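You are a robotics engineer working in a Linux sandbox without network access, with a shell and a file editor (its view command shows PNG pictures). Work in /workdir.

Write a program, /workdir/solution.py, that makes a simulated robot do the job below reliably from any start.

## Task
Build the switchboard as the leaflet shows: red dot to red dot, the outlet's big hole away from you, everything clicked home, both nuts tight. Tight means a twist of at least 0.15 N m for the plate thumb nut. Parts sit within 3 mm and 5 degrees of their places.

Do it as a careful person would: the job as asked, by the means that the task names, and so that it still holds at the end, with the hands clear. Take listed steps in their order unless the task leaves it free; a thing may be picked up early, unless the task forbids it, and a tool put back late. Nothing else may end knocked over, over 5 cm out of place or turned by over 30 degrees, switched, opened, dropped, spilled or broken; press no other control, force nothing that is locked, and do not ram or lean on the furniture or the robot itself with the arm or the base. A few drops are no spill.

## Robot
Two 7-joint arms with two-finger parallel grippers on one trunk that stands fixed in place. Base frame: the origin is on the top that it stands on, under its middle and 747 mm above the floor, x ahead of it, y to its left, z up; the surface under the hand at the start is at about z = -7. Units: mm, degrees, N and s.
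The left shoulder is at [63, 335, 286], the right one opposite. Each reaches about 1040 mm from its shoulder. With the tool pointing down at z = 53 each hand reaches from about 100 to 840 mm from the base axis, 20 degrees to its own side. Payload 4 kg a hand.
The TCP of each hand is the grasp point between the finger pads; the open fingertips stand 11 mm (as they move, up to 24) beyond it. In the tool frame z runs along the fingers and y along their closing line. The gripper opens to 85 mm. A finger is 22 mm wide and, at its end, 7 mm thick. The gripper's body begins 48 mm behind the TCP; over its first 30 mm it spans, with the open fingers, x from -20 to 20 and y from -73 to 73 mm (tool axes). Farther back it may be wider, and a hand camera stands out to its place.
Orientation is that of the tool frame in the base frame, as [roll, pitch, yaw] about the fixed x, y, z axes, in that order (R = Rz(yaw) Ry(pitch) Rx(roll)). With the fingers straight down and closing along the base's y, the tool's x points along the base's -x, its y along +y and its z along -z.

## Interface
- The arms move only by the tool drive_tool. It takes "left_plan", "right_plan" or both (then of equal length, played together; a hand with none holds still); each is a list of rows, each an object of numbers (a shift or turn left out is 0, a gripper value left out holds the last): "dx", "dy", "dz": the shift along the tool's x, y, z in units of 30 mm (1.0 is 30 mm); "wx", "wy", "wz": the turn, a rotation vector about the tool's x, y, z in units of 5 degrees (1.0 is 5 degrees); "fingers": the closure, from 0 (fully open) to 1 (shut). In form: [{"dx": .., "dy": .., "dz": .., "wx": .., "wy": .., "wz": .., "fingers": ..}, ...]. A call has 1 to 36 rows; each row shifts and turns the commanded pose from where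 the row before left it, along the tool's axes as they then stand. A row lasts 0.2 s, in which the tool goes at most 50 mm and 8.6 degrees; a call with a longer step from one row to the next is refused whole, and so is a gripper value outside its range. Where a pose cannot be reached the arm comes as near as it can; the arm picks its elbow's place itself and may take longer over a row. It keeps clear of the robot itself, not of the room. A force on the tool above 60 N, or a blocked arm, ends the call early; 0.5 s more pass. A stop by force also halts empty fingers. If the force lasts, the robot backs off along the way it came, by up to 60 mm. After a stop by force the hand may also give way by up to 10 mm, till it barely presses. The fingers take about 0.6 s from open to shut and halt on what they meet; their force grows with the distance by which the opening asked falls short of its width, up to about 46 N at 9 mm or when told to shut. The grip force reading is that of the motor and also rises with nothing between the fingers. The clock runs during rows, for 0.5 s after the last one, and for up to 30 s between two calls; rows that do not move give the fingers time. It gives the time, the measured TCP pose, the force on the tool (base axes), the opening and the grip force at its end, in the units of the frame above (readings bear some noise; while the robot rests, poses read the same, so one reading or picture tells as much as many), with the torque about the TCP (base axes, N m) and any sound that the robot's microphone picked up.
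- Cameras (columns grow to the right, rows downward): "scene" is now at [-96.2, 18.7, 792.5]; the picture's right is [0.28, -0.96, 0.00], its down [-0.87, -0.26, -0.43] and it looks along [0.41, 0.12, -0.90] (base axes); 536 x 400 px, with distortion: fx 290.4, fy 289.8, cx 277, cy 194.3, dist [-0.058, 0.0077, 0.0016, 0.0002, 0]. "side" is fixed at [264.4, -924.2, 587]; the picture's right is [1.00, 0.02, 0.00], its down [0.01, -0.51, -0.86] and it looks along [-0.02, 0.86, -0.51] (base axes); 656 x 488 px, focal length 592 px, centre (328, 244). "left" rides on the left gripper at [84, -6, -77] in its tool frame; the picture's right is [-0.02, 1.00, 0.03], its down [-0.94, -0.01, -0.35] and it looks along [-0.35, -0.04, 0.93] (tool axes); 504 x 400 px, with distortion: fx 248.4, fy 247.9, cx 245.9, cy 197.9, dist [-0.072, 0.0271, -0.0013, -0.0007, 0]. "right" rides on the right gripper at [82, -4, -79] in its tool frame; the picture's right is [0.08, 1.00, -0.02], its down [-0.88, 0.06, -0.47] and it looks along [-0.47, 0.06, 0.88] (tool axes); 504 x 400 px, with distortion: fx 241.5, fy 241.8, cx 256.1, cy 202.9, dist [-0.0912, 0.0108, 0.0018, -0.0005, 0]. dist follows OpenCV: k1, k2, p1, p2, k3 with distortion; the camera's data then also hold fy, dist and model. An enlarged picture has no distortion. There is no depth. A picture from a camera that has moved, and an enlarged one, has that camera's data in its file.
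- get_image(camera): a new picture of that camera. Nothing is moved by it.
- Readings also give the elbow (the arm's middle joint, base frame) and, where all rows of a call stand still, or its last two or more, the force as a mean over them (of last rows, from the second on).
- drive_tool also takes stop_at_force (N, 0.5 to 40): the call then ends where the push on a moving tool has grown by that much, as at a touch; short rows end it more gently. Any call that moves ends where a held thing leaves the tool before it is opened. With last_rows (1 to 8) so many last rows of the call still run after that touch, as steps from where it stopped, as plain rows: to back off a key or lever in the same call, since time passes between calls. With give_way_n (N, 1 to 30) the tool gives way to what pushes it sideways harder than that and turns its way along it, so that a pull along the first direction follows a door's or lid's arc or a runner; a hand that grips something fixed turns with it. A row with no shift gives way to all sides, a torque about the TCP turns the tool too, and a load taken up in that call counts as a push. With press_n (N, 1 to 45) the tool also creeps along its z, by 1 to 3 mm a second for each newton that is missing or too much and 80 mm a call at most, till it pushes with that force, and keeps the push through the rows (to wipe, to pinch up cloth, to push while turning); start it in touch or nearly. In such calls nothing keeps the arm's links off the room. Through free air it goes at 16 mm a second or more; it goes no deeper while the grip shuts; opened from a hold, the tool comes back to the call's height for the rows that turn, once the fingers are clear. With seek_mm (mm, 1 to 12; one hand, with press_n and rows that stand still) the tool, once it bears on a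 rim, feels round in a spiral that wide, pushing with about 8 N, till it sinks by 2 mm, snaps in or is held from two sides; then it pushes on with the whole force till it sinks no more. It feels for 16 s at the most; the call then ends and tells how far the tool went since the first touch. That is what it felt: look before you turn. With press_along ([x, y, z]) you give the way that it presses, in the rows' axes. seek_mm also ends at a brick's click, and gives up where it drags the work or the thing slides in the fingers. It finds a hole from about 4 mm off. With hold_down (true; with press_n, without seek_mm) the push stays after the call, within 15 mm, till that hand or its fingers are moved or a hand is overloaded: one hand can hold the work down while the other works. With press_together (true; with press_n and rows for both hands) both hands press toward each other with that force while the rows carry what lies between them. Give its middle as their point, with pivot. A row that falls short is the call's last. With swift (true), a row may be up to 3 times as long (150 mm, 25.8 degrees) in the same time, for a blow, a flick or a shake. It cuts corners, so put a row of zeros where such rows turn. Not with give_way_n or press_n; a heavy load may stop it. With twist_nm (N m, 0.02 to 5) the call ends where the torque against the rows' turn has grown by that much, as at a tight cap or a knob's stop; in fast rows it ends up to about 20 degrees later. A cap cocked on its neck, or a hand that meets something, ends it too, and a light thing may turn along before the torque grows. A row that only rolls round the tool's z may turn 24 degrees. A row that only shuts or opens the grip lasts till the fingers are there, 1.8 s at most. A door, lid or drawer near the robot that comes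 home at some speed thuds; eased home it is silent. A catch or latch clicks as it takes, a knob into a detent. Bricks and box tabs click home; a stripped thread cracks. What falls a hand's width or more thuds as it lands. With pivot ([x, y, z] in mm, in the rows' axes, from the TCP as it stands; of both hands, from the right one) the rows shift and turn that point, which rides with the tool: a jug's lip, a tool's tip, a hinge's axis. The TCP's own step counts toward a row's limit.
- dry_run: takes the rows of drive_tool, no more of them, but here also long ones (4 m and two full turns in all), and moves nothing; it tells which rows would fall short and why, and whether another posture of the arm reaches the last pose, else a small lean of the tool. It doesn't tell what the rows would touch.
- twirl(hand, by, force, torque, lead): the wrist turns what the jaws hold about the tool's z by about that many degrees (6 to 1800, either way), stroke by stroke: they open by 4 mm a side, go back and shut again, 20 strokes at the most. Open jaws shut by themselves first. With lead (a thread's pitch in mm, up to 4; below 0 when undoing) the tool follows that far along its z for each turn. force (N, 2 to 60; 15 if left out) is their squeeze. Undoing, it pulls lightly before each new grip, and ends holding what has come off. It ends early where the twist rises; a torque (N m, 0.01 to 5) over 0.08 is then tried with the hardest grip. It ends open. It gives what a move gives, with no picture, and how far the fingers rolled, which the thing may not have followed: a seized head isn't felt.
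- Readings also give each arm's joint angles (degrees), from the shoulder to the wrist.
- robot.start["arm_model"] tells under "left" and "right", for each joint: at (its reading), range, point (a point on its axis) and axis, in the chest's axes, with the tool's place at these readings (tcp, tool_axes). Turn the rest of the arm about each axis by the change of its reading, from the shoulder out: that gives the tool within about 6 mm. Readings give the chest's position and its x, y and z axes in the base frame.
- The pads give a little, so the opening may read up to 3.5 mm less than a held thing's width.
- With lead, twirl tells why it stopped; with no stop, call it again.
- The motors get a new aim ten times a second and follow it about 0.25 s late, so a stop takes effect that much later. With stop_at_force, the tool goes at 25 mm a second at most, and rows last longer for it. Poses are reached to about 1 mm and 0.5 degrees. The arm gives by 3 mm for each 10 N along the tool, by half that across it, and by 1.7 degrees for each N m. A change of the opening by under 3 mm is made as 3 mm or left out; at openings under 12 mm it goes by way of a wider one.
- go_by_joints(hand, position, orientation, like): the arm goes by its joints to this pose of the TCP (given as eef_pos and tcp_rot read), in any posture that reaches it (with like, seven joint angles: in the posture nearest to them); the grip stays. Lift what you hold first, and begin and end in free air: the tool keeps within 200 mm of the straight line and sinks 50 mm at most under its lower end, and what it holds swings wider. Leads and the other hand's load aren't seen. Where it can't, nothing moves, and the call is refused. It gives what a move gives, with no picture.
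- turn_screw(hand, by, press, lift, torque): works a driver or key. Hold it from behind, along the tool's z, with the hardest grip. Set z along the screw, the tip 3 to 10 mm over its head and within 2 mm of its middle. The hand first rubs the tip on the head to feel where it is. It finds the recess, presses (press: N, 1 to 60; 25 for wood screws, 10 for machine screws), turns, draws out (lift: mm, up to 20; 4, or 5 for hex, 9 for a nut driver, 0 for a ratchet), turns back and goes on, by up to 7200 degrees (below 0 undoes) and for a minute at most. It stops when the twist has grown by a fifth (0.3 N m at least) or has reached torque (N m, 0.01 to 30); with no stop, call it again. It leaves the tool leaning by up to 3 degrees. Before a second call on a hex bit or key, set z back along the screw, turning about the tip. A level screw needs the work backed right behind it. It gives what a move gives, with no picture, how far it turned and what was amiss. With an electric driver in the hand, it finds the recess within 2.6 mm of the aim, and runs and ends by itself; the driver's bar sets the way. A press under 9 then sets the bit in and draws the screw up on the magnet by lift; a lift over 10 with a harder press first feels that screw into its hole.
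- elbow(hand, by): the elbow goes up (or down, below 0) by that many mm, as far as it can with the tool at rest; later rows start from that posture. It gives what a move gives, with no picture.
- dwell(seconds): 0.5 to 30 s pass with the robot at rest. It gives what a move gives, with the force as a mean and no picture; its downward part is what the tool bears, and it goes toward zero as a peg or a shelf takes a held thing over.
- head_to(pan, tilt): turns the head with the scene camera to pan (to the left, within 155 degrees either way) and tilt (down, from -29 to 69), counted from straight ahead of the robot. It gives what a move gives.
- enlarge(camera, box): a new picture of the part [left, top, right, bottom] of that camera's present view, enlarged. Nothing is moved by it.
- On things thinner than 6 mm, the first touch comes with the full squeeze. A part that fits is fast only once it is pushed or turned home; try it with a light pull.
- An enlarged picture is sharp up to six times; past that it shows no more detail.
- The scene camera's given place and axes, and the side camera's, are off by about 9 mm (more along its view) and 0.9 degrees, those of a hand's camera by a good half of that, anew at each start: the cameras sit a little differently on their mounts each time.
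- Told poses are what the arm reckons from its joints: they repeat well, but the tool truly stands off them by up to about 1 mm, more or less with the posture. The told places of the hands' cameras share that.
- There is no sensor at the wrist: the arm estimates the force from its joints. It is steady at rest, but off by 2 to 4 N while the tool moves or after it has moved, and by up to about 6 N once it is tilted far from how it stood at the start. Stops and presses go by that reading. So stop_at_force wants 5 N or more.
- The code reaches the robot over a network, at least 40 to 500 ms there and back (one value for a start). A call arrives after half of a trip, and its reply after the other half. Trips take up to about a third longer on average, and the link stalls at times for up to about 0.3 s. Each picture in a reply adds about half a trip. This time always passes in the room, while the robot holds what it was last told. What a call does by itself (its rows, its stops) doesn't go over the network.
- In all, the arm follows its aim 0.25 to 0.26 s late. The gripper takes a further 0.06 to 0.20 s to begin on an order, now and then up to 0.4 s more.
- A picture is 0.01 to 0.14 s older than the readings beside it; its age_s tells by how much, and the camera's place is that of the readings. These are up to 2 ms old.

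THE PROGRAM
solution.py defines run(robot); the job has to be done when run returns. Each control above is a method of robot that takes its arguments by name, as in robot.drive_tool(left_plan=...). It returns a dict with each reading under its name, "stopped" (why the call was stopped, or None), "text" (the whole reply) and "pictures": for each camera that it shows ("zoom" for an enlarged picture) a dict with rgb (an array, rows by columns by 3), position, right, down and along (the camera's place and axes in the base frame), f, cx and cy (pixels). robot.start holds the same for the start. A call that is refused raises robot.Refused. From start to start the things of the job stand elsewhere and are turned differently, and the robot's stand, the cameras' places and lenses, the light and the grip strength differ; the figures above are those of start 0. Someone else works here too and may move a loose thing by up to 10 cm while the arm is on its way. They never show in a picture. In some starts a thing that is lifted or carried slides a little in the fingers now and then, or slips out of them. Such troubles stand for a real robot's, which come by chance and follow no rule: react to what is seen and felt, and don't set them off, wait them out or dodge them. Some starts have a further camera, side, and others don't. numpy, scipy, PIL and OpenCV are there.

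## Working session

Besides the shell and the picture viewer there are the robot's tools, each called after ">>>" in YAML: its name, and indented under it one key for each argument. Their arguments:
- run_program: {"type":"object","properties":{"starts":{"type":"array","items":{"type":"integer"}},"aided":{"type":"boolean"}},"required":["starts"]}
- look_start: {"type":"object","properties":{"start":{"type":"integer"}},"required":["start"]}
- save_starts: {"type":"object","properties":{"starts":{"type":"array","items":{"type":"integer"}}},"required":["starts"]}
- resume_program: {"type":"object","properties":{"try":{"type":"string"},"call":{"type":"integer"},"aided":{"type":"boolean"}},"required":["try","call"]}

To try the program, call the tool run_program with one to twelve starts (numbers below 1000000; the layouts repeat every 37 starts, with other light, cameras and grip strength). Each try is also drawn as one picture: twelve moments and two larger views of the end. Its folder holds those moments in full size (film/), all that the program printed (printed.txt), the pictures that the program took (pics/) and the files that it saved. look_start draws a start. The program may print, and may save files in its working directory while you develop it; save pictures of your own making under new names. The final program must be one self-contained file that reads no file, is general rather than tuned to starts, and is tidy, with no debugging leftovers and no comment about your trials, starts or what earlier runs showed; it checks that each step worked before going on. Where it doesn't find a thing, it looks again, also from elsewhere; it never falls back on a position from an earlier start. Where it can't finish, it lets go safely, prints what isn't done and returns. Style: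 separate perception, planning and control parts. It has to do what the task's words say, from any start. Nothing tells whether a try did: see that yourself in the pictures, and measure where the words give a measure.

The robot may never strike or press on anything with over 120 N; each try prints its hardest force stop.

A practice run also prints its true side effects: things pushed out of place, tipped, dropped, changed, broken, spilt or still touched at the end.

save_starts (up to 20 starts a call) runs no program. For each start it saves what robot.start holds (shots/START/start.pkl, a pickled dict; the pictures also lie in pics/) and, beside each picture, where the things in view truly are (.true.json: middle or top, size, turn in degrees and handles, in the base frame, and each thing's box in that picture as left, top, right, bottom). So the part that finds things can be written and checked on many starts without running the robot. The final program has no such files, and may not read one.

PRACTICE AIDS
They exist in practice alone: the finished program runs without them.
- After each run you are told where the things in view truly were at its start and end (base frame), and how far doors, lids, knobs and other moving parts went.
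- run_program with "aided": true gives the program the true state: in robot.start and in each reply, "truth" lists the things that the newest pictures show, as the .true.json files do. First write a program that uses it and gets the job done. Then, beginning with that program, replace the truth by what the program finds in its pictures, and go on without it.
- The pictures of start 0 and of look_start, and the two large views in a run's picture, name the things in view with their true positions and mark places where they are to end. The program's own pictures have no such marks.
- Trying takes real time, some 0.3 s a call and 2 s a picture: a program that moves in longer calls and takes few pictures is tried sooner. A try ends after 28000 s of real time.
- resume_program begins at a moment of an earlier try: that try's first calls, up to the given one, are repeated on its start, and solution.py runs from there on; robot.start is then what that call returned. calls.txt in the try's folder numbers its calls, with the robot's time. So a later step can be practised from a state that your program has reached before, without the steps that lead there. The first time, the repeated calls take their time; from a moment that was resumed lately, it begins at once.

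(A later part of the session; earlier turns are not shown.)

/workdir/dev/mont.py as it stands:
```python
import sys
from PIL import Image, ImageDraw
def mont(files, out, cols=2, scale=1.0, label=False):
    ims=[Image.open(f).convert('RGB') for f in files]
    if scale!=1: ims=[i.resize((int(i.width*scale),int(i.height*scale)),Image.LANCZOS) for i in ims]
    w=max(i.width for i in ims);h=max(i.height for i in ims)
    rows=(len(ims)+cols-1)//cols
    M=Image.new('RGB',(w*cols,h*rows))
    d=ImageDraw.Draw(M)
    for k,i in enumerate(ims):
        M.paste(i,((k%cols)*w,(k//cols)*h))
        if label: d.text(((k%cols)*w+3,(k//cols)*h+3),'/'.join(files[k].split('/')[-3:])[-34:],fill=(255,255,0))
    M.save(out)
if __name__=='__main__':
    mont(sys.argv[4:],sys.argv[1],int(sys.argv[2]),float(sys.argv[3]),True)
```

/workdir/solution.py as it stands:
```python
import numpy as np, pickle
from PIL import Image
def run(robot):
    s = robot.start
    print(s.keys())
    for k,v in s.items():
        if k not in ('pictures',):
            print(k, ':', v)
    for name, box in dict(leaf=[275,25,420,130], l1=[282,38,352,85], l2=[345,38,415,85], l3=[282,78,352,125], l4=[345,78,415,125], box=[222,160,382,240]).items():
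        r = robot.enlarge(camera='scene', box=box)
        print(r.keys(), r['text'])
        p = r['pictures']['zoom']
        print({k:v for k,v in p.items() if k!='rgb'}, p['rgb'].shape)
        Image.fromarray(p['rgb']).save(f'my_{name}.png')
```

View /workdir/tmp/m.png

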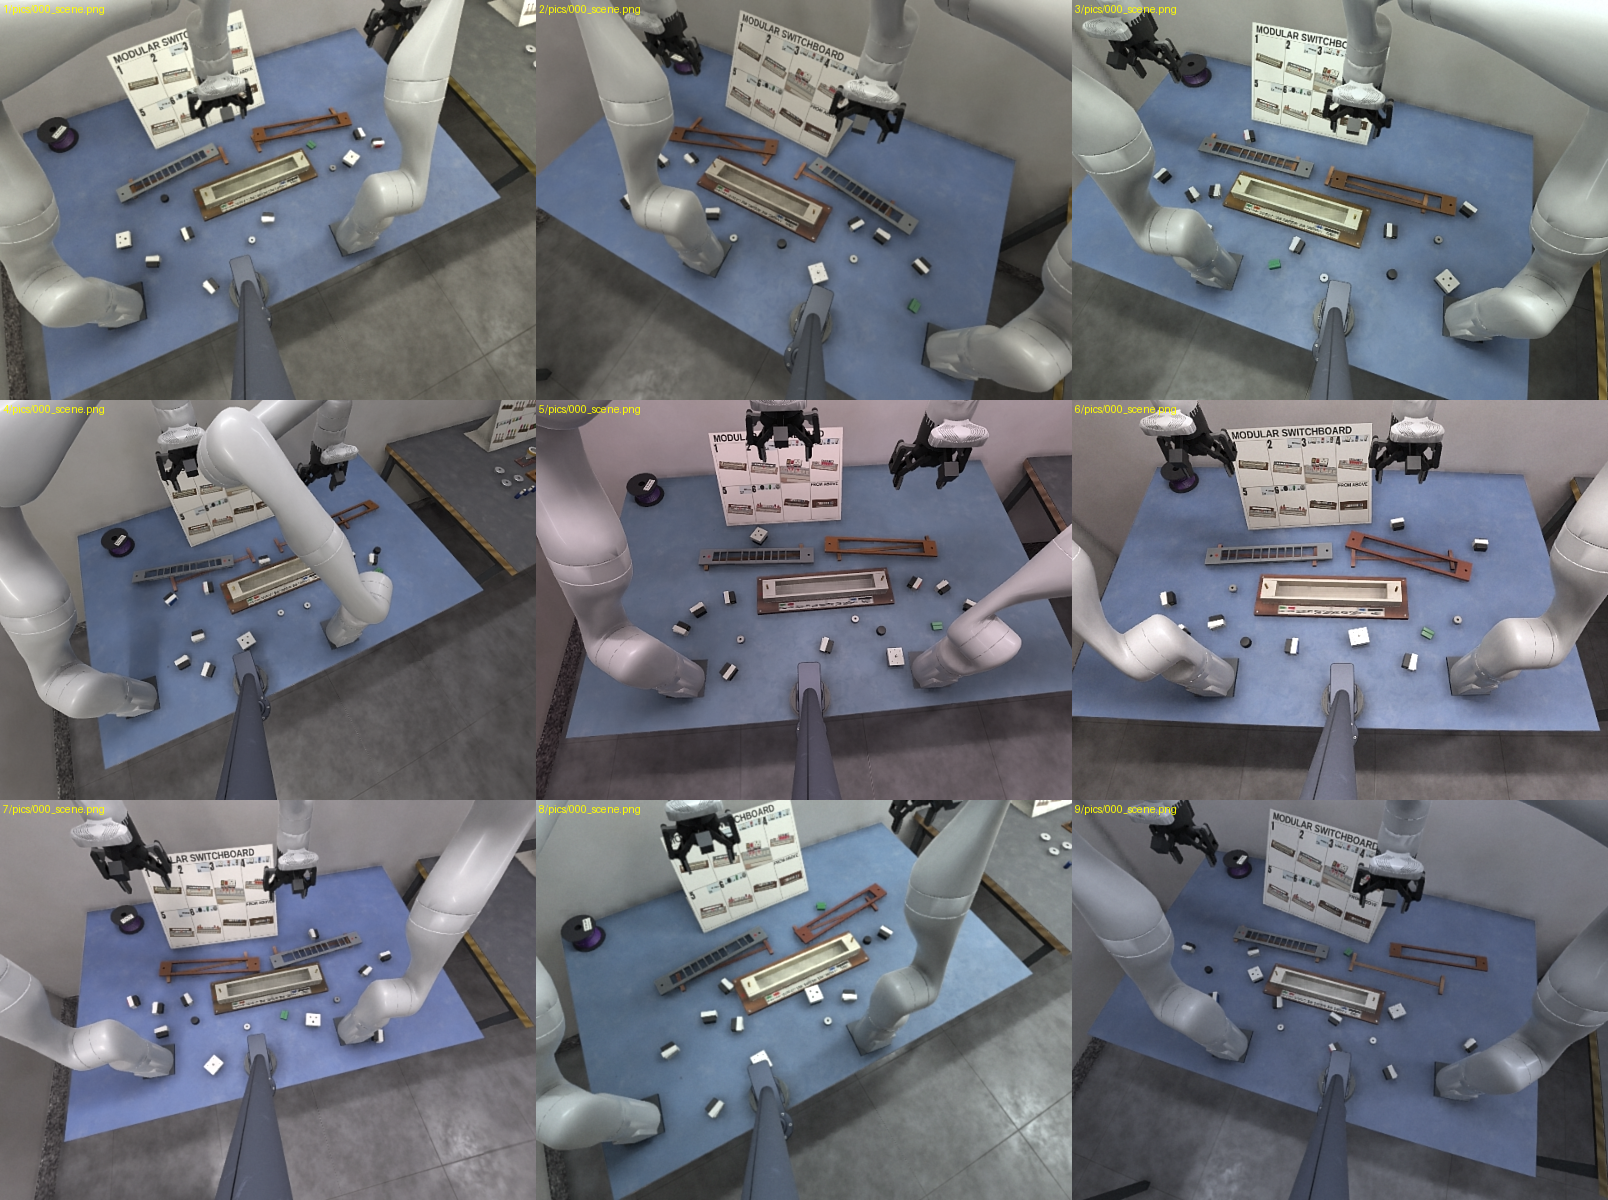

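View /workdir/tmp/m2.png

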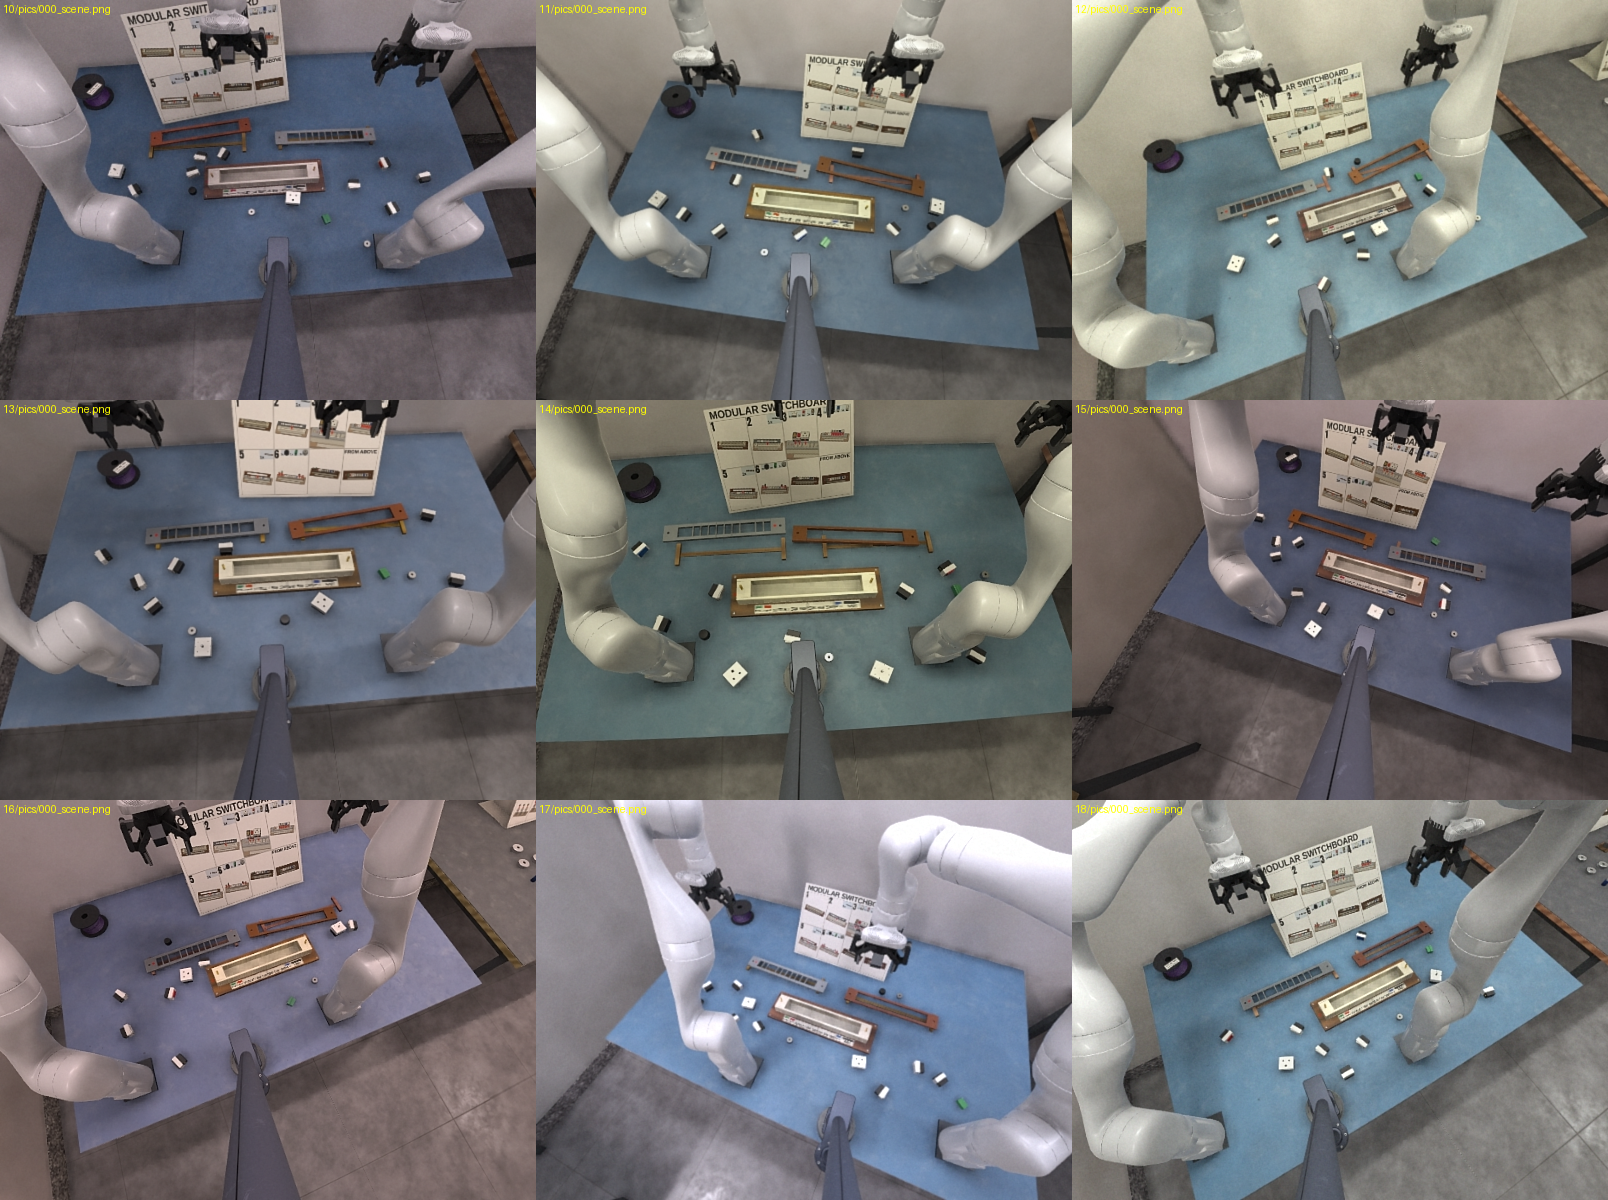

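```bash
cd /workdir && cat > dev/tab.py << 'EOF'
import json,glob,pickle,sys
import numpy as np
from PIL import Image, ImageDraw
def truth(s):
    T={}
    for f in glob.glob(f'shots/{s}/pics/*.true.json'):
        for t in json.load(open(f))['things']:
            T[(t['name'],tuple(t['centre']))]=t
    return list(T.values())
if __name__=='__main__':
    im=Image.new('RGB',(1500,900),'white');d=ImageDraw.Draw(im)
    for s in range(20):
        T=truth(s)
        g=[t for t in T if t['name']=='module grid'][0];p=[t for t in T if t['name']=='face plate'][0]
        print(s,len(T),'side' if glob.glob(f'shots/{s}/pics/*side.png') else '-','grid',g['centre'],g['size'],g['yaw'],g['tilt'],g['foot_top_z'],'plate',p['centre'],p['yaw'],p['tilt'],p['foot_top_z'])
        print('    ',' '.join(f"{t['name'][:6]}:{t['tilt']}" for t in T if t not in (g,p)), set(k for t in T for k in t)-{'name','centre','size','yaw','tilt','foot_top_z','box'}, T[4]['foot_top_z'][0])
        for t in T:
            x,y=750-t['centre'][1],750-t['centre'][0]
            c={'module grid':'gray','face plate':'brown','fuse carrier':'green','regulator cap':'black','plate thumb nut':'orange','outlet module':'blue','fan regulator module':'blue'}.get(t['name'],'red')
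            d.ellipse([x-4,y-4,x+4,y+4],fill=c); d.text((x+5,y-5),str(s),fill='black')
    for k in range(-700,800,100):
        d.line([750-k,0,750-k,900],fill=(200,200,200)); d.text((750-k,5),str(k),fill='black')
        d.line([0,750-k,1500,750-k],fill=(200,200,200)); d.text((5,750-k),str(k),fill='black')
    for y in (330,-330): d.ellipse([750-y-46,750-60-46,750-y+46,750-60+46],outline='black')
    im.save('tmp/m.png')
EOF
python3 dev/tab.py
```

```text
0 16 side grid [398.0, 291.0, 7.0] [369.0, 57.0, 8.0] -84.0 0 [3.0, 11.0] plate [507.0, -232.0, 3.0] -86.0 11 [-7.0, 13.0]
     fuse m:90 indica:90 outlet:0 switch:90 switch:90 switch:90 switch:90 switch:90 bell p:90 fan re:0 fuse c:82 regula:0 plate :0 plate :0 set() -7.0
1 16 side grid [441.0, 146.0, 2.0] [347.0, 53.0, 8.0] 105.0 1 [-6.0, 9.0] plate [477.0, -331.0, 4.0] -95.0 0 [1.0, 8.0]
     fuse m:90 indica:90 outlet:0 switch:90 switch:90 switch:90 switch:90 switch:90 bell p:90 fan re:0 fuse c:82 regula:0 plate :0 plate :0 set() -9.0
2 16 side grid [416.0, -18.0, 3.0] [377.0, 58.0, 8.0] -108.0 2 [-6.0, 13.0] plate [443.0, 481.0, 6.0] 102.0 1 [1.0, 11.0]
     fuse m:90 indica:90 outlet:0 switch:90 switch:90 switch:90 switch:90 switch:90 bell p:90 fan re:0 fuse c:82 regula:0 plate :0 plate :0 set() -8.0
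3 16 side grid [440.0, 345.0, 9.0] [388.0, 59.0, 8.0] -95.0 0 [5.0, 14.0] plate [400.0, -112.0, 7.0] 86.0 1 [-1.0, 16.0]
     fuse m:90 indica:90 outlet:0 switch:90 switch:90 switch:90 switch:90 switch:90 bell p:90 fan re:0 fuse c:82 regula:0 plate :0 plate :0 set() -5.0
4 16 side grid [476.0, 125.0, 6.0] [383.0, 59.0, 8.0] 83.0 13 [-4.0, 17.0] plate [518.0, -555.0, 6.0] 99.0 11 [-4.0, 16.0]
     fuse m:90 indica:90 outlet:0 switch:90 switch:90 switch:90 switch:90 switch:90 bell p:90 fan re:0 fuse c:82 regula:0 plate :0 plate :0 set() -4.0
5 16 side grid [443.0, 157.0, 13.0] [369.0, 56.0, 8.0] -91.0 0 [9.0, 17.0] plate [466.0, -251.0, 13.0] -95.0 0 [9.0, 17.0]
     fuse m:90 indica:90 outlet:0 switch:90 switch:90 switch:90 switch:90 switch:90 bell p:90 fan re:0 fuse c:82 regula:0 plate :0 plate :0 set() -1.0
6 16 side grid [447.0, 230.0, 6.0] [396.0, 61.0, 9.0] -87.0 0 [2.0, 10.0] plate [440.0, -206.0, 6.0] -109.0 0 [2.0, 10.0]
     fuse m:90 indica:90 outlet:0 switch:90 switch:90 switch:90 switch:90 switch:90 bell p:90 fan re:0 fuse c:82 regula:0 plate :0 plate :0 set() -8.0
7 16 side grid [407.0, -291.0, 8.0] [386.0, 59.0, 8.0] 100.0 0 [4.0, 12.0] plate [397.0, 139.0, 8.0] 84.0 0 [4.0, 12.0]
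     fuse m:90 indica:90 outlet:0 switch:90 switch:90 switch:90 switch:90 switch:90 bell p:90 fan re:0 fuse c:82 regula:0 plate :0 plate :0 set() -6.0
8 16 side grid [480.0, 34.0, 6.0] [395.0, 60.0, 9.0] 104.0 0 [1.0, 10.0] plate [513.0, -456.0, 6.0] 106.0 0 [1.0, 10.0]
     fuse m:90 indica:90 outlet:0 switch:90 switch:90 switch:90 switch:90 switch:90 bell p:90 fan re:0 fuse c:82 regula:0 plate :0 plate :0 set() -9.0
9 16 side grid [449.0, 275.0, 7.0] [347.0, 53.0, 8.0] -95.0 0 [3.0, 10.0] plate [492.0, -286.0, -3.0] 90.0 0 [-7.0, 0.0]
     fuse m:90 indica:90 outlet:0 switch:90 switch:90 switch:90 switch:90 switch:90 bell p:90 fan re:0 fuse c:82 regula:0 plate :0 plate :0 set() -7.0
10 16 side grid [449.0, -152.0, 5.0] [338.0, 52.0, 7.0] 94.0 0 [1.0, 8.0] plate [463.0, 271.0, 0.0] -78.0 2 [-9.0, 9.0]
     fuse m:90 indica:90 outlet:0 switch:90 switch:90 switch:90 switch:90 switch:90 bell p:90 fan re:0 fuse c:82 regula:0 plate :0 plate :0 set() -9.0
11 16 side grid [424.0, 163.0, 5.0] [381.0, 58.0, 8.0] -101.0 0 [0.0, 9.0] plate [379.0, -240.0, 5.0] -104.0 0 [0.0, 9.0]
     fuse m:90 indica:90 outlet:0 switch:90 switch:90 switch:90 switch:90 bell p:90 fan re:0 fuse c:82 regula:0 plate :0 plate :0 leafle:0 set() -10.0
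12 16 side grid [435.0, 46.0, 10.0] [355.0, 54.0, 8.0] -88.0 1 [2.0, 18.0] plate [446.0, -442.0, 12.0] -80.0 0 [8.0, 16.0]
     fuse m:90 indica:90 outlet:0 switch:90 switch:90 switch:90 switch:90 switch:90 bell p:90 fan re:0 fuse c:82 regula:0 plate :0 plate :0 set() -2.0
13 16 side grid [452.0, 179.0, 13.0] [366.0, 56.0, 8.0] -86.0 0 [9.0, 17.0] plate [469.0, -248.0, 13.0] -81.0 0 [9.0, 17.0]
     fuse m:90 indica:90 outlet:0 switch:90 switch:90 switch:90 switch:90 switch:90 bell p:90 fan re:0 fuse c:82 regula:0 plate :0 plate :0 set() -1.0
14 16 side grid [456.0, 214.0, 1.0] [370.0, 57.0, 8.0] 90.0 0 [-3.0, 5.0] plate [403.0, -176.0, 7.0] 84.0 11 [-3.0, 17.0]
     fuse m:90 indica:90 outlet:0 switch:90 switch:90 switch:90 switch:90 switch:90 bell p:90 fan re:0 fuse c:82 regula:0 plate :0 plate :0 set() -3.0
15 16 side grid [409.0, -181.0, 11.0] [355.0, 54.0, 8.0] -88.0 0 [7.0, 15.0] plate [443.0, 241.0, 11.0] -93.0 0 [7.0, 15.0]
     fuse m:90 indica:90 outlet:0 switch:90 switch:90 switch:90 switch:90 switch:90 bell p:90 fan re:0 fuse c:82 regula:0 plate :0 plate :0 set() -3.0
16 16 side grid [435.0, 59.0, 6.0] [347.0, 53.0, 8.0] -89.0 0 [2.0, 10.0] plate [426.0, -325.0, 3.0] 85.0 1 [-4.0, 11.0]
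     fuse m:90 indica:90 outlet:0 switch:90 switch:90 switch:90 switch:90 switch:90 bell p:90 fan re:0 fuse c:82 regula:0 plate :0 plate :0 set() -8.0
17 16 side grid [463.0, 343.0, 5.0] [340.0, 52.0, 7.0] -96.0 0 [1.0, 9.0] plate [441.0, -78.0, 5.0] -93.0 0 [1.0, 9.0]
     fuse m:90 indica:90 outlet:0 switch:90 switch:90 switch:90 switch:90 switch:90 bell p:90 fan re:0 fuse c:82 regula:0 plate :0 plate :0 set() -9.0
18 16 side grid [437.0, -32.0, 13.0] [345.0, 53.0, 8.0] -86.0 0 [10.0, 17.0] plate [447.0, -466.0, 13.0] -83.0 0 [10.0, 17.0]
     fuse m:90 indica:90 outlet:0 switch:90 switch:90 switch:90 switch:90 switch:90 bell p:90 fan re:0 fuse c:82 regula:0 plate :0 plate :0 set() 0.0
19 16 side grid [431.0, -42.0, 6.0] [384.0, 59.0, 8.0] 107.0 2 [-4.0, 16.0] plate [423.0, 362.0, 10.0] -91.0 0 [6.0, 15.0]
     fuse m:90 indica:90 outlet:0 switch:90 switch:90 switch:90 switch:90 switch:90 bell p:90 fan re:0 fuse c:82 regula:0 plate :0 plate :0 set() -4.0
```

View /workdir/tmp/m.png

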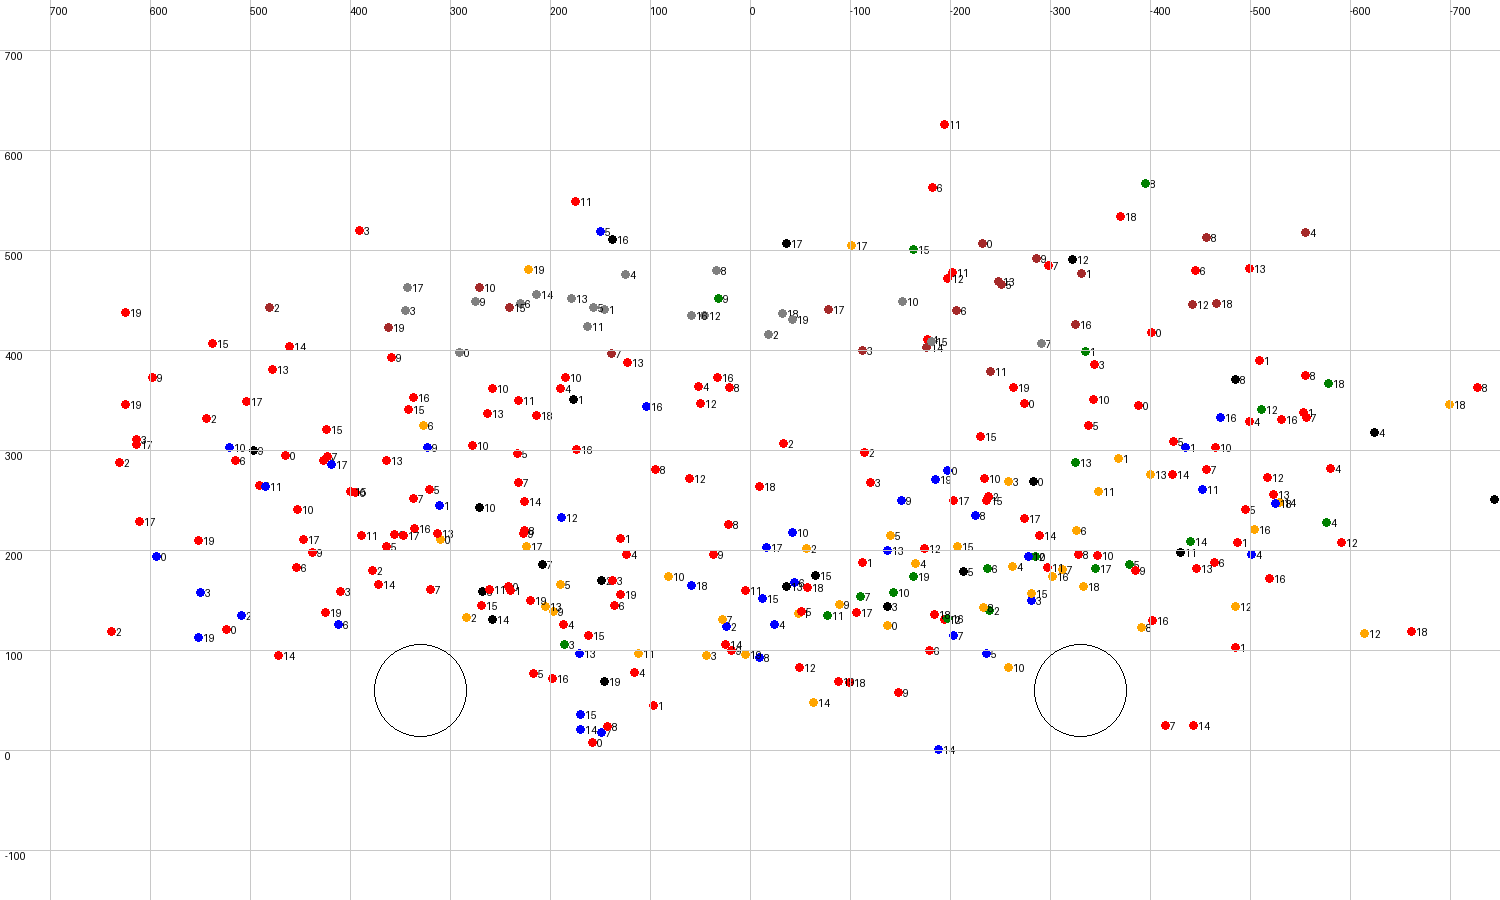

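```bash
cd /workdir && cat > dev/base0.py << 'EOF'
import numpy as np, pickle, time, os, sys
from PIL import Image
from scipy.spatial.transform import Rotation as Rot
def Rz(a): return Rot.from_euler('z',a,degrees=True).as_matrix()
def Ry(a): return Rot.from_euler('y',a,degrees=True).as_matrix()
def Rx(a): return Rot.from_euler('x',a,degrees=True).as_matrix()
DOWN=np.diag([-1.,1,-1])
class Bot:
    def __init__(s,robot):
        s.r=robot; s.last=dict(robot.start)
    def upd(s,r):
        s.last.update(r); return r
    def pose(s,h):
        return np.array(s.last[h+'_eef_pos'],float), Rot.from_euler('xyz',s.last[h+'_tcp_rot'],degrees=True).as_matrix()
    def rows(s,p0,R0,p1,R1,step=45,ang=8,n=None):
        p1=np.array(p1,float)
        w=Rot.from_matrix(R0.T@R1).as_rotvec(degrees=True)
        n=n or max(1,int(np.ceil(max(np.linalg.norm(p1-p0)/step,np.linalg.norm(w)/ang))))
        out=[];R=R0
        for i in range(n):
            d=R.T@(p1-p0)/n/30
            out.append(dict(dx=d[0],dy=d[1],dz=d[2],wx=w[0]/n/5,wy=w[1]/n/5,wz=w[2]/n/5))
            R=R@Rot.from_rotvec(w/n,degrees=True).as_matrix()
        return [{k:float(v) for k,v in r.items()} for r in out]
    def move(s,h,p,R=None,step=45,ang=8,**kw):
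        p0,R0=s.pose(h)
        rows=s.rows(p0,R0,p,R0 if R is None else R,step,ang)
        for i in range(0,len(rows),36):
            r=s.upd(s.r.drive_tool(**{h+'_plan':rows[i:i+36]},**kw))
        return r
    def zoom(s,cam,P,mm,name=None):
        pic=s.r.get_image(camera=cam)['pictures'][cam] if cam not in s.last['pictures'] else s.last['pictures'][cam]
        d=np.array(P,float)-pic['position'];z=d@pic['along'];x=d@pic['right']/z;y=d@pic['down']/z
        k=pic.get('dist',[0]*5);r2=x*x+y*y;g=1+k[0]*r2+k[1]*r2*r2
        u=pic['cx']+pic['f']*x*g;v=pic['cy']+pic['f']*y*g
        H,W=pic['rgb'].shape[:2]
        hw=pic['f']*mm/z/2;hh=hw*H/W
        box=[max(0,int(u-hw)),max(0,int(v-hh)),min(W,int(u+hw)),min(H,int(v+hh))]
        r=s.r.enlarge(camera=cam,box=box)
        if name: Image.fromarray(r['pictures']['zoom']['rgb']).save(f'my_{name}.png')
        return r
EOF
cat dev/base0.py - > solution.py << 'EOF'
def run(robot):
    b=Bot(robot)
    print(os.getcwd(), sys.version, os.cpu_count(), [a for a in dir(robot)])
    t=time.time()
    r=b.move('right',[330,-290,110],DOWN)
    print(time.time()-t, r.keys(), r['pictures'].keys()); print(r['text'])
    for n,P in dict(fuse=[347,-274,5],bell=[345,-388,5],sw=[418,-401,5],fan=[280,-197,14],cap=[269,-283,1],car=[194,-285,0]).items():
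        t=time.time()
        try: b.zoom('right',P,80,'a_'+n)
        except Exception as e: print(e)
        print(time.time()-t)
    for n,P in dict(fuse=[347,-274,5],bell=[345,-388,5],sw=[418,-401,5],fan=[280,-197,14],cap=[269,-283,1],car=[194,-285,0],nut=[125,-137,1],stud=[310,-90,30]).items():
        t=time.time()
        try: b.zoom('side',P,110,'s_'+n)
        except Exception as e: print(e)
        print(time.time()-t)
    t=time.time()
    r=robot.dry_run(right_plan=[dict(dx=3,wy=-10),dict(dx=5),dict(dx=5)])
    print(time.time()-t, r)
    t=time.time()
    r=b.upd(robot.go_by_joints(hand='right',position=[330,-290,150],orientation=[180,0,90]))
    print(time.time()-t, r['text'], r['pictures'].keys())
    t=time.time()
    r=b.upd(robot.dwell(seconds=0.5))
    print(time.time()-t, r['text'], r['pictures'].keys())
    t=time.time()
    r=b.upd(robot.head_to(pan=0,tilt=69))
    print(time.time()-t, r['text'], r['pictures'].keys())
EOF
```

```text
(no output)
```

>>> run_program:
  starts: [0]
  aided: true

```text
start 0: the program ran to its end; ended at 20 s after 33 calls; force stops 0; side effects: none; picture: runs/003_start0/film.png
truly, at the start (base frame, mm): module grid middle [398.0, 291.0, 7.0], turned -84.0 degrees; face plate middle [507.0, -232.0, 3.0], turned -86.0 degrees; fuse module middle [347.0, -274.0, 5.0], turned -163.0 degrees; indicator module middle [8.0, 158.0, 5.0], turned 34.0 degrees; outlet module middle [194.0, 594.0, 8.0], turned 123.0 degrees; switch module middle [258.0, 395.0, 5.0], turned 170.0 degrees; switch module middle [295.0, 465.0, 5.0], turned 169.0 degrees; switch module middle [164.0, 242.0, 5.0], turned -48.0 degrees; switch module middle [121.0, 524.0, 5.0], turned 70.0 degrees; switch module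 middle [418.0, -401.0, 5.0], turned 13.0 degrees; bell push module middle [345.0, -388.0, 5.0], turned 84.0 degrees; fan regulator module middle [280.0, -197.0, 14.0], turned 50.0 degrees; fuse carrier middle [194.0, -285.0, 0.0], turned 66.0 degrees; regulator cap middle [269.0, -283.0, 1.0], turned 23.0 degrees; plate thumb nut middle [211.0, 310.0, 1.0], turned 32.0 degrees; plate thumb nut middle [125.0, -137.0, 1.0], turned -67.0 degrees
truly, at the end (base frame, mm): module grid middle [398.0, 291.0, 7.0], turned -84.0 degrees; face plate middle [507.0, -232.0, 3.0], turned -86.0 degrees; fuse module middle [347.0, -274.0, 5.0], turned -163.0 degrees; indicator module middle [8.0, 158.0, 5.0], turned 34.0 degrees; outlet module middle [194.0, 594.0, 8.0], turned 123.0 degrees; switch module middle [258.0, 395.0, 5.0], turned 170.0 degrees; switch module middle [295.0, 465.0, 5.0], turned 169.0 degrees; switch module middle [164.0, 242.0, 5.0], turned -48.0 degrees; switch module middle [121.0, 524.0, 5.0], turned 70.0 degrees; switch module middle [418.0, -401.0, 5.0], turned 13.0 degrees; bell push module middle [345.0, -388.0, 5.0], turned 84.0 degrees; fan regulator module middle [280.0, -197.0, 14.0], turned 50.0 degrees; fuse carrier middle [194.0, -285.0, 0.0], turned 66.0 degrees; regulator cap middle [269.0, -283.0, 1.0], turned 23.0 degrees; plate thumb nut middle [211.0, 310.0, 1.0], turned 32.0 degrees; plate thumb nut middle [125.0, -137.0, 1.0], turned -67.0 degrees
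.0, 1.0], 'size': [22.0, 22.0, 16.0], 'yaw': 32.0, 'tilt': 0, 'foot_top_z': [-7.0, 9.0]}, {'name': 'plate thumb nut', 'centre': [125.0, -137.0, 1.0], 'size': [22.0, 22.0, 16.0], 'yaw': -67.0, 'tilt': 0, 'foot_top_z': [-7.0, 9.0]}], 'pictures': {}}
1.3825254440307617 time: 17.0
left_eef_pos: [547.2, 327.1, 282.9]
left_tcp_rot: [-180.0, 0.0, -180.0]
left_ft_force: [0.0, 0.1, 0.1]
left_moment: [0.0, 0.0, -0.01]
left_width: 85.3
left_finger_force: 0.0
left_joint angles: [29.0, 30.2, 48.3, 79.2, -22.4, 80.5, -160.9]
left_elbow: [252.9, 232.2, 646.8]
right_eef_pos: [330.2, -290.2, 150.2]
right_tcp_rot: [179.9, 0.1, 89.8]
right_ft_force: [-1.0, 0.7, -2.3]
right_moment: [-0.15, -0.06, -0.09]
right_width: 85.3
right_finger_force: 0.0
right_joint angles: [5.9, 9.7, -2.7, 130.3, 0.9, 39.9, 80.5]
right_elbow: [130.9, -327.9, 700.9]
chest position: [0.0, 0.1, 285.9]
chest axes: [[1.0, 0.0, 0.0], [0.0, 1.0, 0.0], [0.0, 0.0, 1.0]]
head pan, tilt: [16.4, 64.7] dict_keys([])
0.6404073238372803 time: 18.2
left_eef_pos: [547.2, 327.1, 282.9]
left_tcp_rot: [-180.0, 0.0, -180.0]
left_ft_force: [0.0, 0.2, 0.1]
left_mean force: [0.04, 0.01, 0.01]
left_moment: [-0.01, 0.02, -0.01]
left_width: 85.3
left_finger_force: 0.0
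left_joint angles: [29.0, 30.2, 48.3, 79.2, -22.4, 80.5, -160.9]
left_elbow: [252.9, 232.2, 646.8]
right_eef_pos: [330.1, -290.3, 150.0]
right_tcp_rot: [179.9, 0.1, 89.8]
right_ft_force: [-1.0, 0.6, -2.3]
right_mean force: [-1.02, 0.67, -2.32]
right_moment: [-0.13, -0.06, -0.07]
right_width: 85.3
right_finger_force: 0.0
right_joint angles: [5.8, 9.8, -2.7, 130.3, 0.9, 39.8, 80.6]
right_elbow: [130.9, -327.9, 700.9]
chest position: [0.0, 0.1, 285.9]
chest axes: [[1.0, 0.0, 0.0], [0.0, 1.0, 0.0], [0.0, 0.0, 1.0]]
head pan, tilt: [16.4, 64.7] dict_keys([])
0.6036391258239746 time: 19.6
left_eef_pos: [547.2, 327.1, 282.9]
left_tcp_rot: [-180.0, 0.0, -180.0]
left_ft_force: [0.0, -0.1, 0.1]
left_moment: [0.0, 0.0, 0.02]
left_width: 85.3
left_finger_force: 0.0
left_joint angles: [29.0, 30.2, 48.3, 79.2, -22.4, 80.4, -160.9]
left_elbow: [252.9, 232.2, 646.8]
right_eef_pos: [330.2, -290.3, 150.1]
right_tcp_rot: [179.9, 0.1, 89.8]
right_ft_force: [-1.0, 0.6, -2.3]
right_moment: [-0.13, -0.04, -0.11]
right_width: 85.3
right_finger_force: 0.1
right_joint angles: [5.8, 9.8, -2.7, 130.3, 0.9, 39.8, 80.6]
right_elbow: [130.9, -327.9, 700.9]
chest position: [0.0, 0.1, 285.9]
chest axes: [[1.0, 0.0, 0.0], [0.0, 1.0, 0.0], [0.0, 0.0, 1.0]]
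head pan, tilt: [0.0, 68.8] dict_keys([])
```

```bash
cd /workdir && R=runs/003_start0; head -c 3500 $R/printed.txt; cat $R/calls.txt | head -5; python3 dev/mont.py tmp/m.png 3 1.0 $R/my_a_*.png; python3 dev/mont.py tmp/m2.png 3 0.8 $R/my_s_*.png
```

```text
/workdir/runs/003_start0 3.13.15 (main, Aug  5 2026, 12:25:43) [GCC 15.3.0] 2 ['Refused', '__class__', '__copy__', '__deepcopy__', '__delattr__', '__dict__', '__dir__', '__doc__', '__eq__', '__firstlineno__', '__format__', '__ge__', '__getattr__', '__getattribute__', '__getstate__', '__gt__', '__hash__', '__init__', '__init_subclass__', '__le__', '__lt__', '__module__', '__ne__', '__new__', '__reduce__', '__reduce_ex__', '__repr__', '__setattr__', '__sizeof__', '__static_attributes__', '__str__', '__subclasshook__', '__weakref__', '_answer', '_n', 'start']
0.8453166484832764 dict_keys(['stopped', 'text', 'time', 'left_eef_pos', 'left_tcp_rot', 'left_ft_force', 'left_moment', 'left_width', 'left_finger_force', 'left_joint angles', 'left_elbow', 'right_eef_pos', 'right_tcp_rot', 'right_ft_force', 'right_moment', 'right_width', 'right_finger_force', 'right_joint angles', 'right_elbow', "right joints allow a turn about the tool's z of", 'chest position', 'chest axes', 'head pan, tilt', 'truth', 'pictures']) dict_keys([])
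time: 2.0
left_eef_pos: [547.2, 327.0, 283.0]
left_tcp_rot: [-180.0, 0.0, -180.0]
left_ft_force: [0.0, 0.1, 0.0]
left_moment: [-0.01, 0.01, -0.01]
left_width: 85.3
left_finger_force: 0.2
left_joint angles: [29.0, 30.2, 48.3, 79.2, -22.4, 80.4, -160.9]
left_elbow: [252.1, 232.0, 647.0]
right_eef_pos: [329.7, -290.3, 110.4]
right_tcp_rot: [179.8, -0.1, 179.8]
right_ft_force: [-0.3, 0.5, 0.0]
right_moment: [0.03, -0.04, -0.06]
right_width: 85.3
right_finger_force: 0.0
right_joint angles: [-33.0, 24.8, -52.6, 132.6, 33.7, 36.6, 134.8]
right_elbow: [200.0, -429.9, 670.1]
right joints allow a turn about the tool's z of: [360.0, -100.0]
chest position: [0.0, 0.1, 285.9]
chest axes: [[1.0, 0.0, 0.0], [0.0, 1.0, 0.0], [0.0, 0.0, 1.0]]
head pan, tilt: [16.4, 64.7]
1.07574462890625
1.0948936939239502
1.120436668395996
1.1660857200622559
1.2892770767211914
1.0598459243774414
1.267895221710205
1.240797996520996
1.3113982677459717
1.317873239517212
1.4046094417572021
1.2351877689361572
1.2474043369293213
1.2510697841644287
0.2813127040863037 {'stopped': None, 'text': 'right hand would fall short: row 1, 2, 3 (row 1: joint 4 at its end (1 is at the shoulder); short by 71.0 mm and 39.0 degrees; another posture of the arm reaches the last pose)', 'right hand would fall short': 'row 1, 2, 3 (row 1: joint 4 at its end (1 is at the shoulder); short by 71.0 mm and 39.0 degrees; another posture of the arm reaches the last pose)', 'truth': [{'name': 'module grid', 'centre': [398.0, 291.0, 7.0], 'size': [369.0, 57.0, 8.0], 'yaw': -84.0, 'tilt': 0, 'foot_top_z': [3.0, 11.0]}, {'name': 'face plate', 'centre': [507.0, -232.0, 3.0], 'size': [369.0, 61.0, 8.0], 'yaw': -86.0, 'tilt': 11, 'foot_top_z': [-7.0, 13.0]}, {'name': 'fuse module', 'centre': [347.0, -274.0, 5.0], 'size': [23.0, 40.0, 35.0], 'yaw':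 -163.0, 'tilt': 90, 'foot_top_z': [-7.0, 16.0]}, {'name': 'indicator module', 'centre': [8.0, 158.0, 5.0], 'size': [23.0, 40.0, 33.0], 'yaw': 34.0, 'tilt': 90, 'foot_top_z': [-7.0, 16.0]}, {'name': 'outlet module', 'centre': [194.0, 594.0, 8.0], 'size': [47.0, 40.0, 30.0], 'yaw': 123.0, 'tilt': 0, 'foot_top_z': [-7.0, 23.0]}, {'name': 'switch module', 'centre': [258.0, 395.0, 5.0], 'size': [23.0, 40.0, 35.0], 'yaw': 170.0, 'tilt': 90, 'foot_top_z': [-7.0, 16.0]}, {'name': 'switch module', 'centre': [295.0, 465.0, 5.0], 'size': [23.0, 40.0, 35.0], 'yaw': 169.0, 'tilt': 90, 'foot_top_z': [-7.0, 16.0]}, {'name': 'switch module', 'centre': [164.0, 242.0, 51 2.0 s drive_tool
2 2.2 s get_image
3 2.5 s enlarge
4 3.0 s get_image
5 3.3 s enlarge
```

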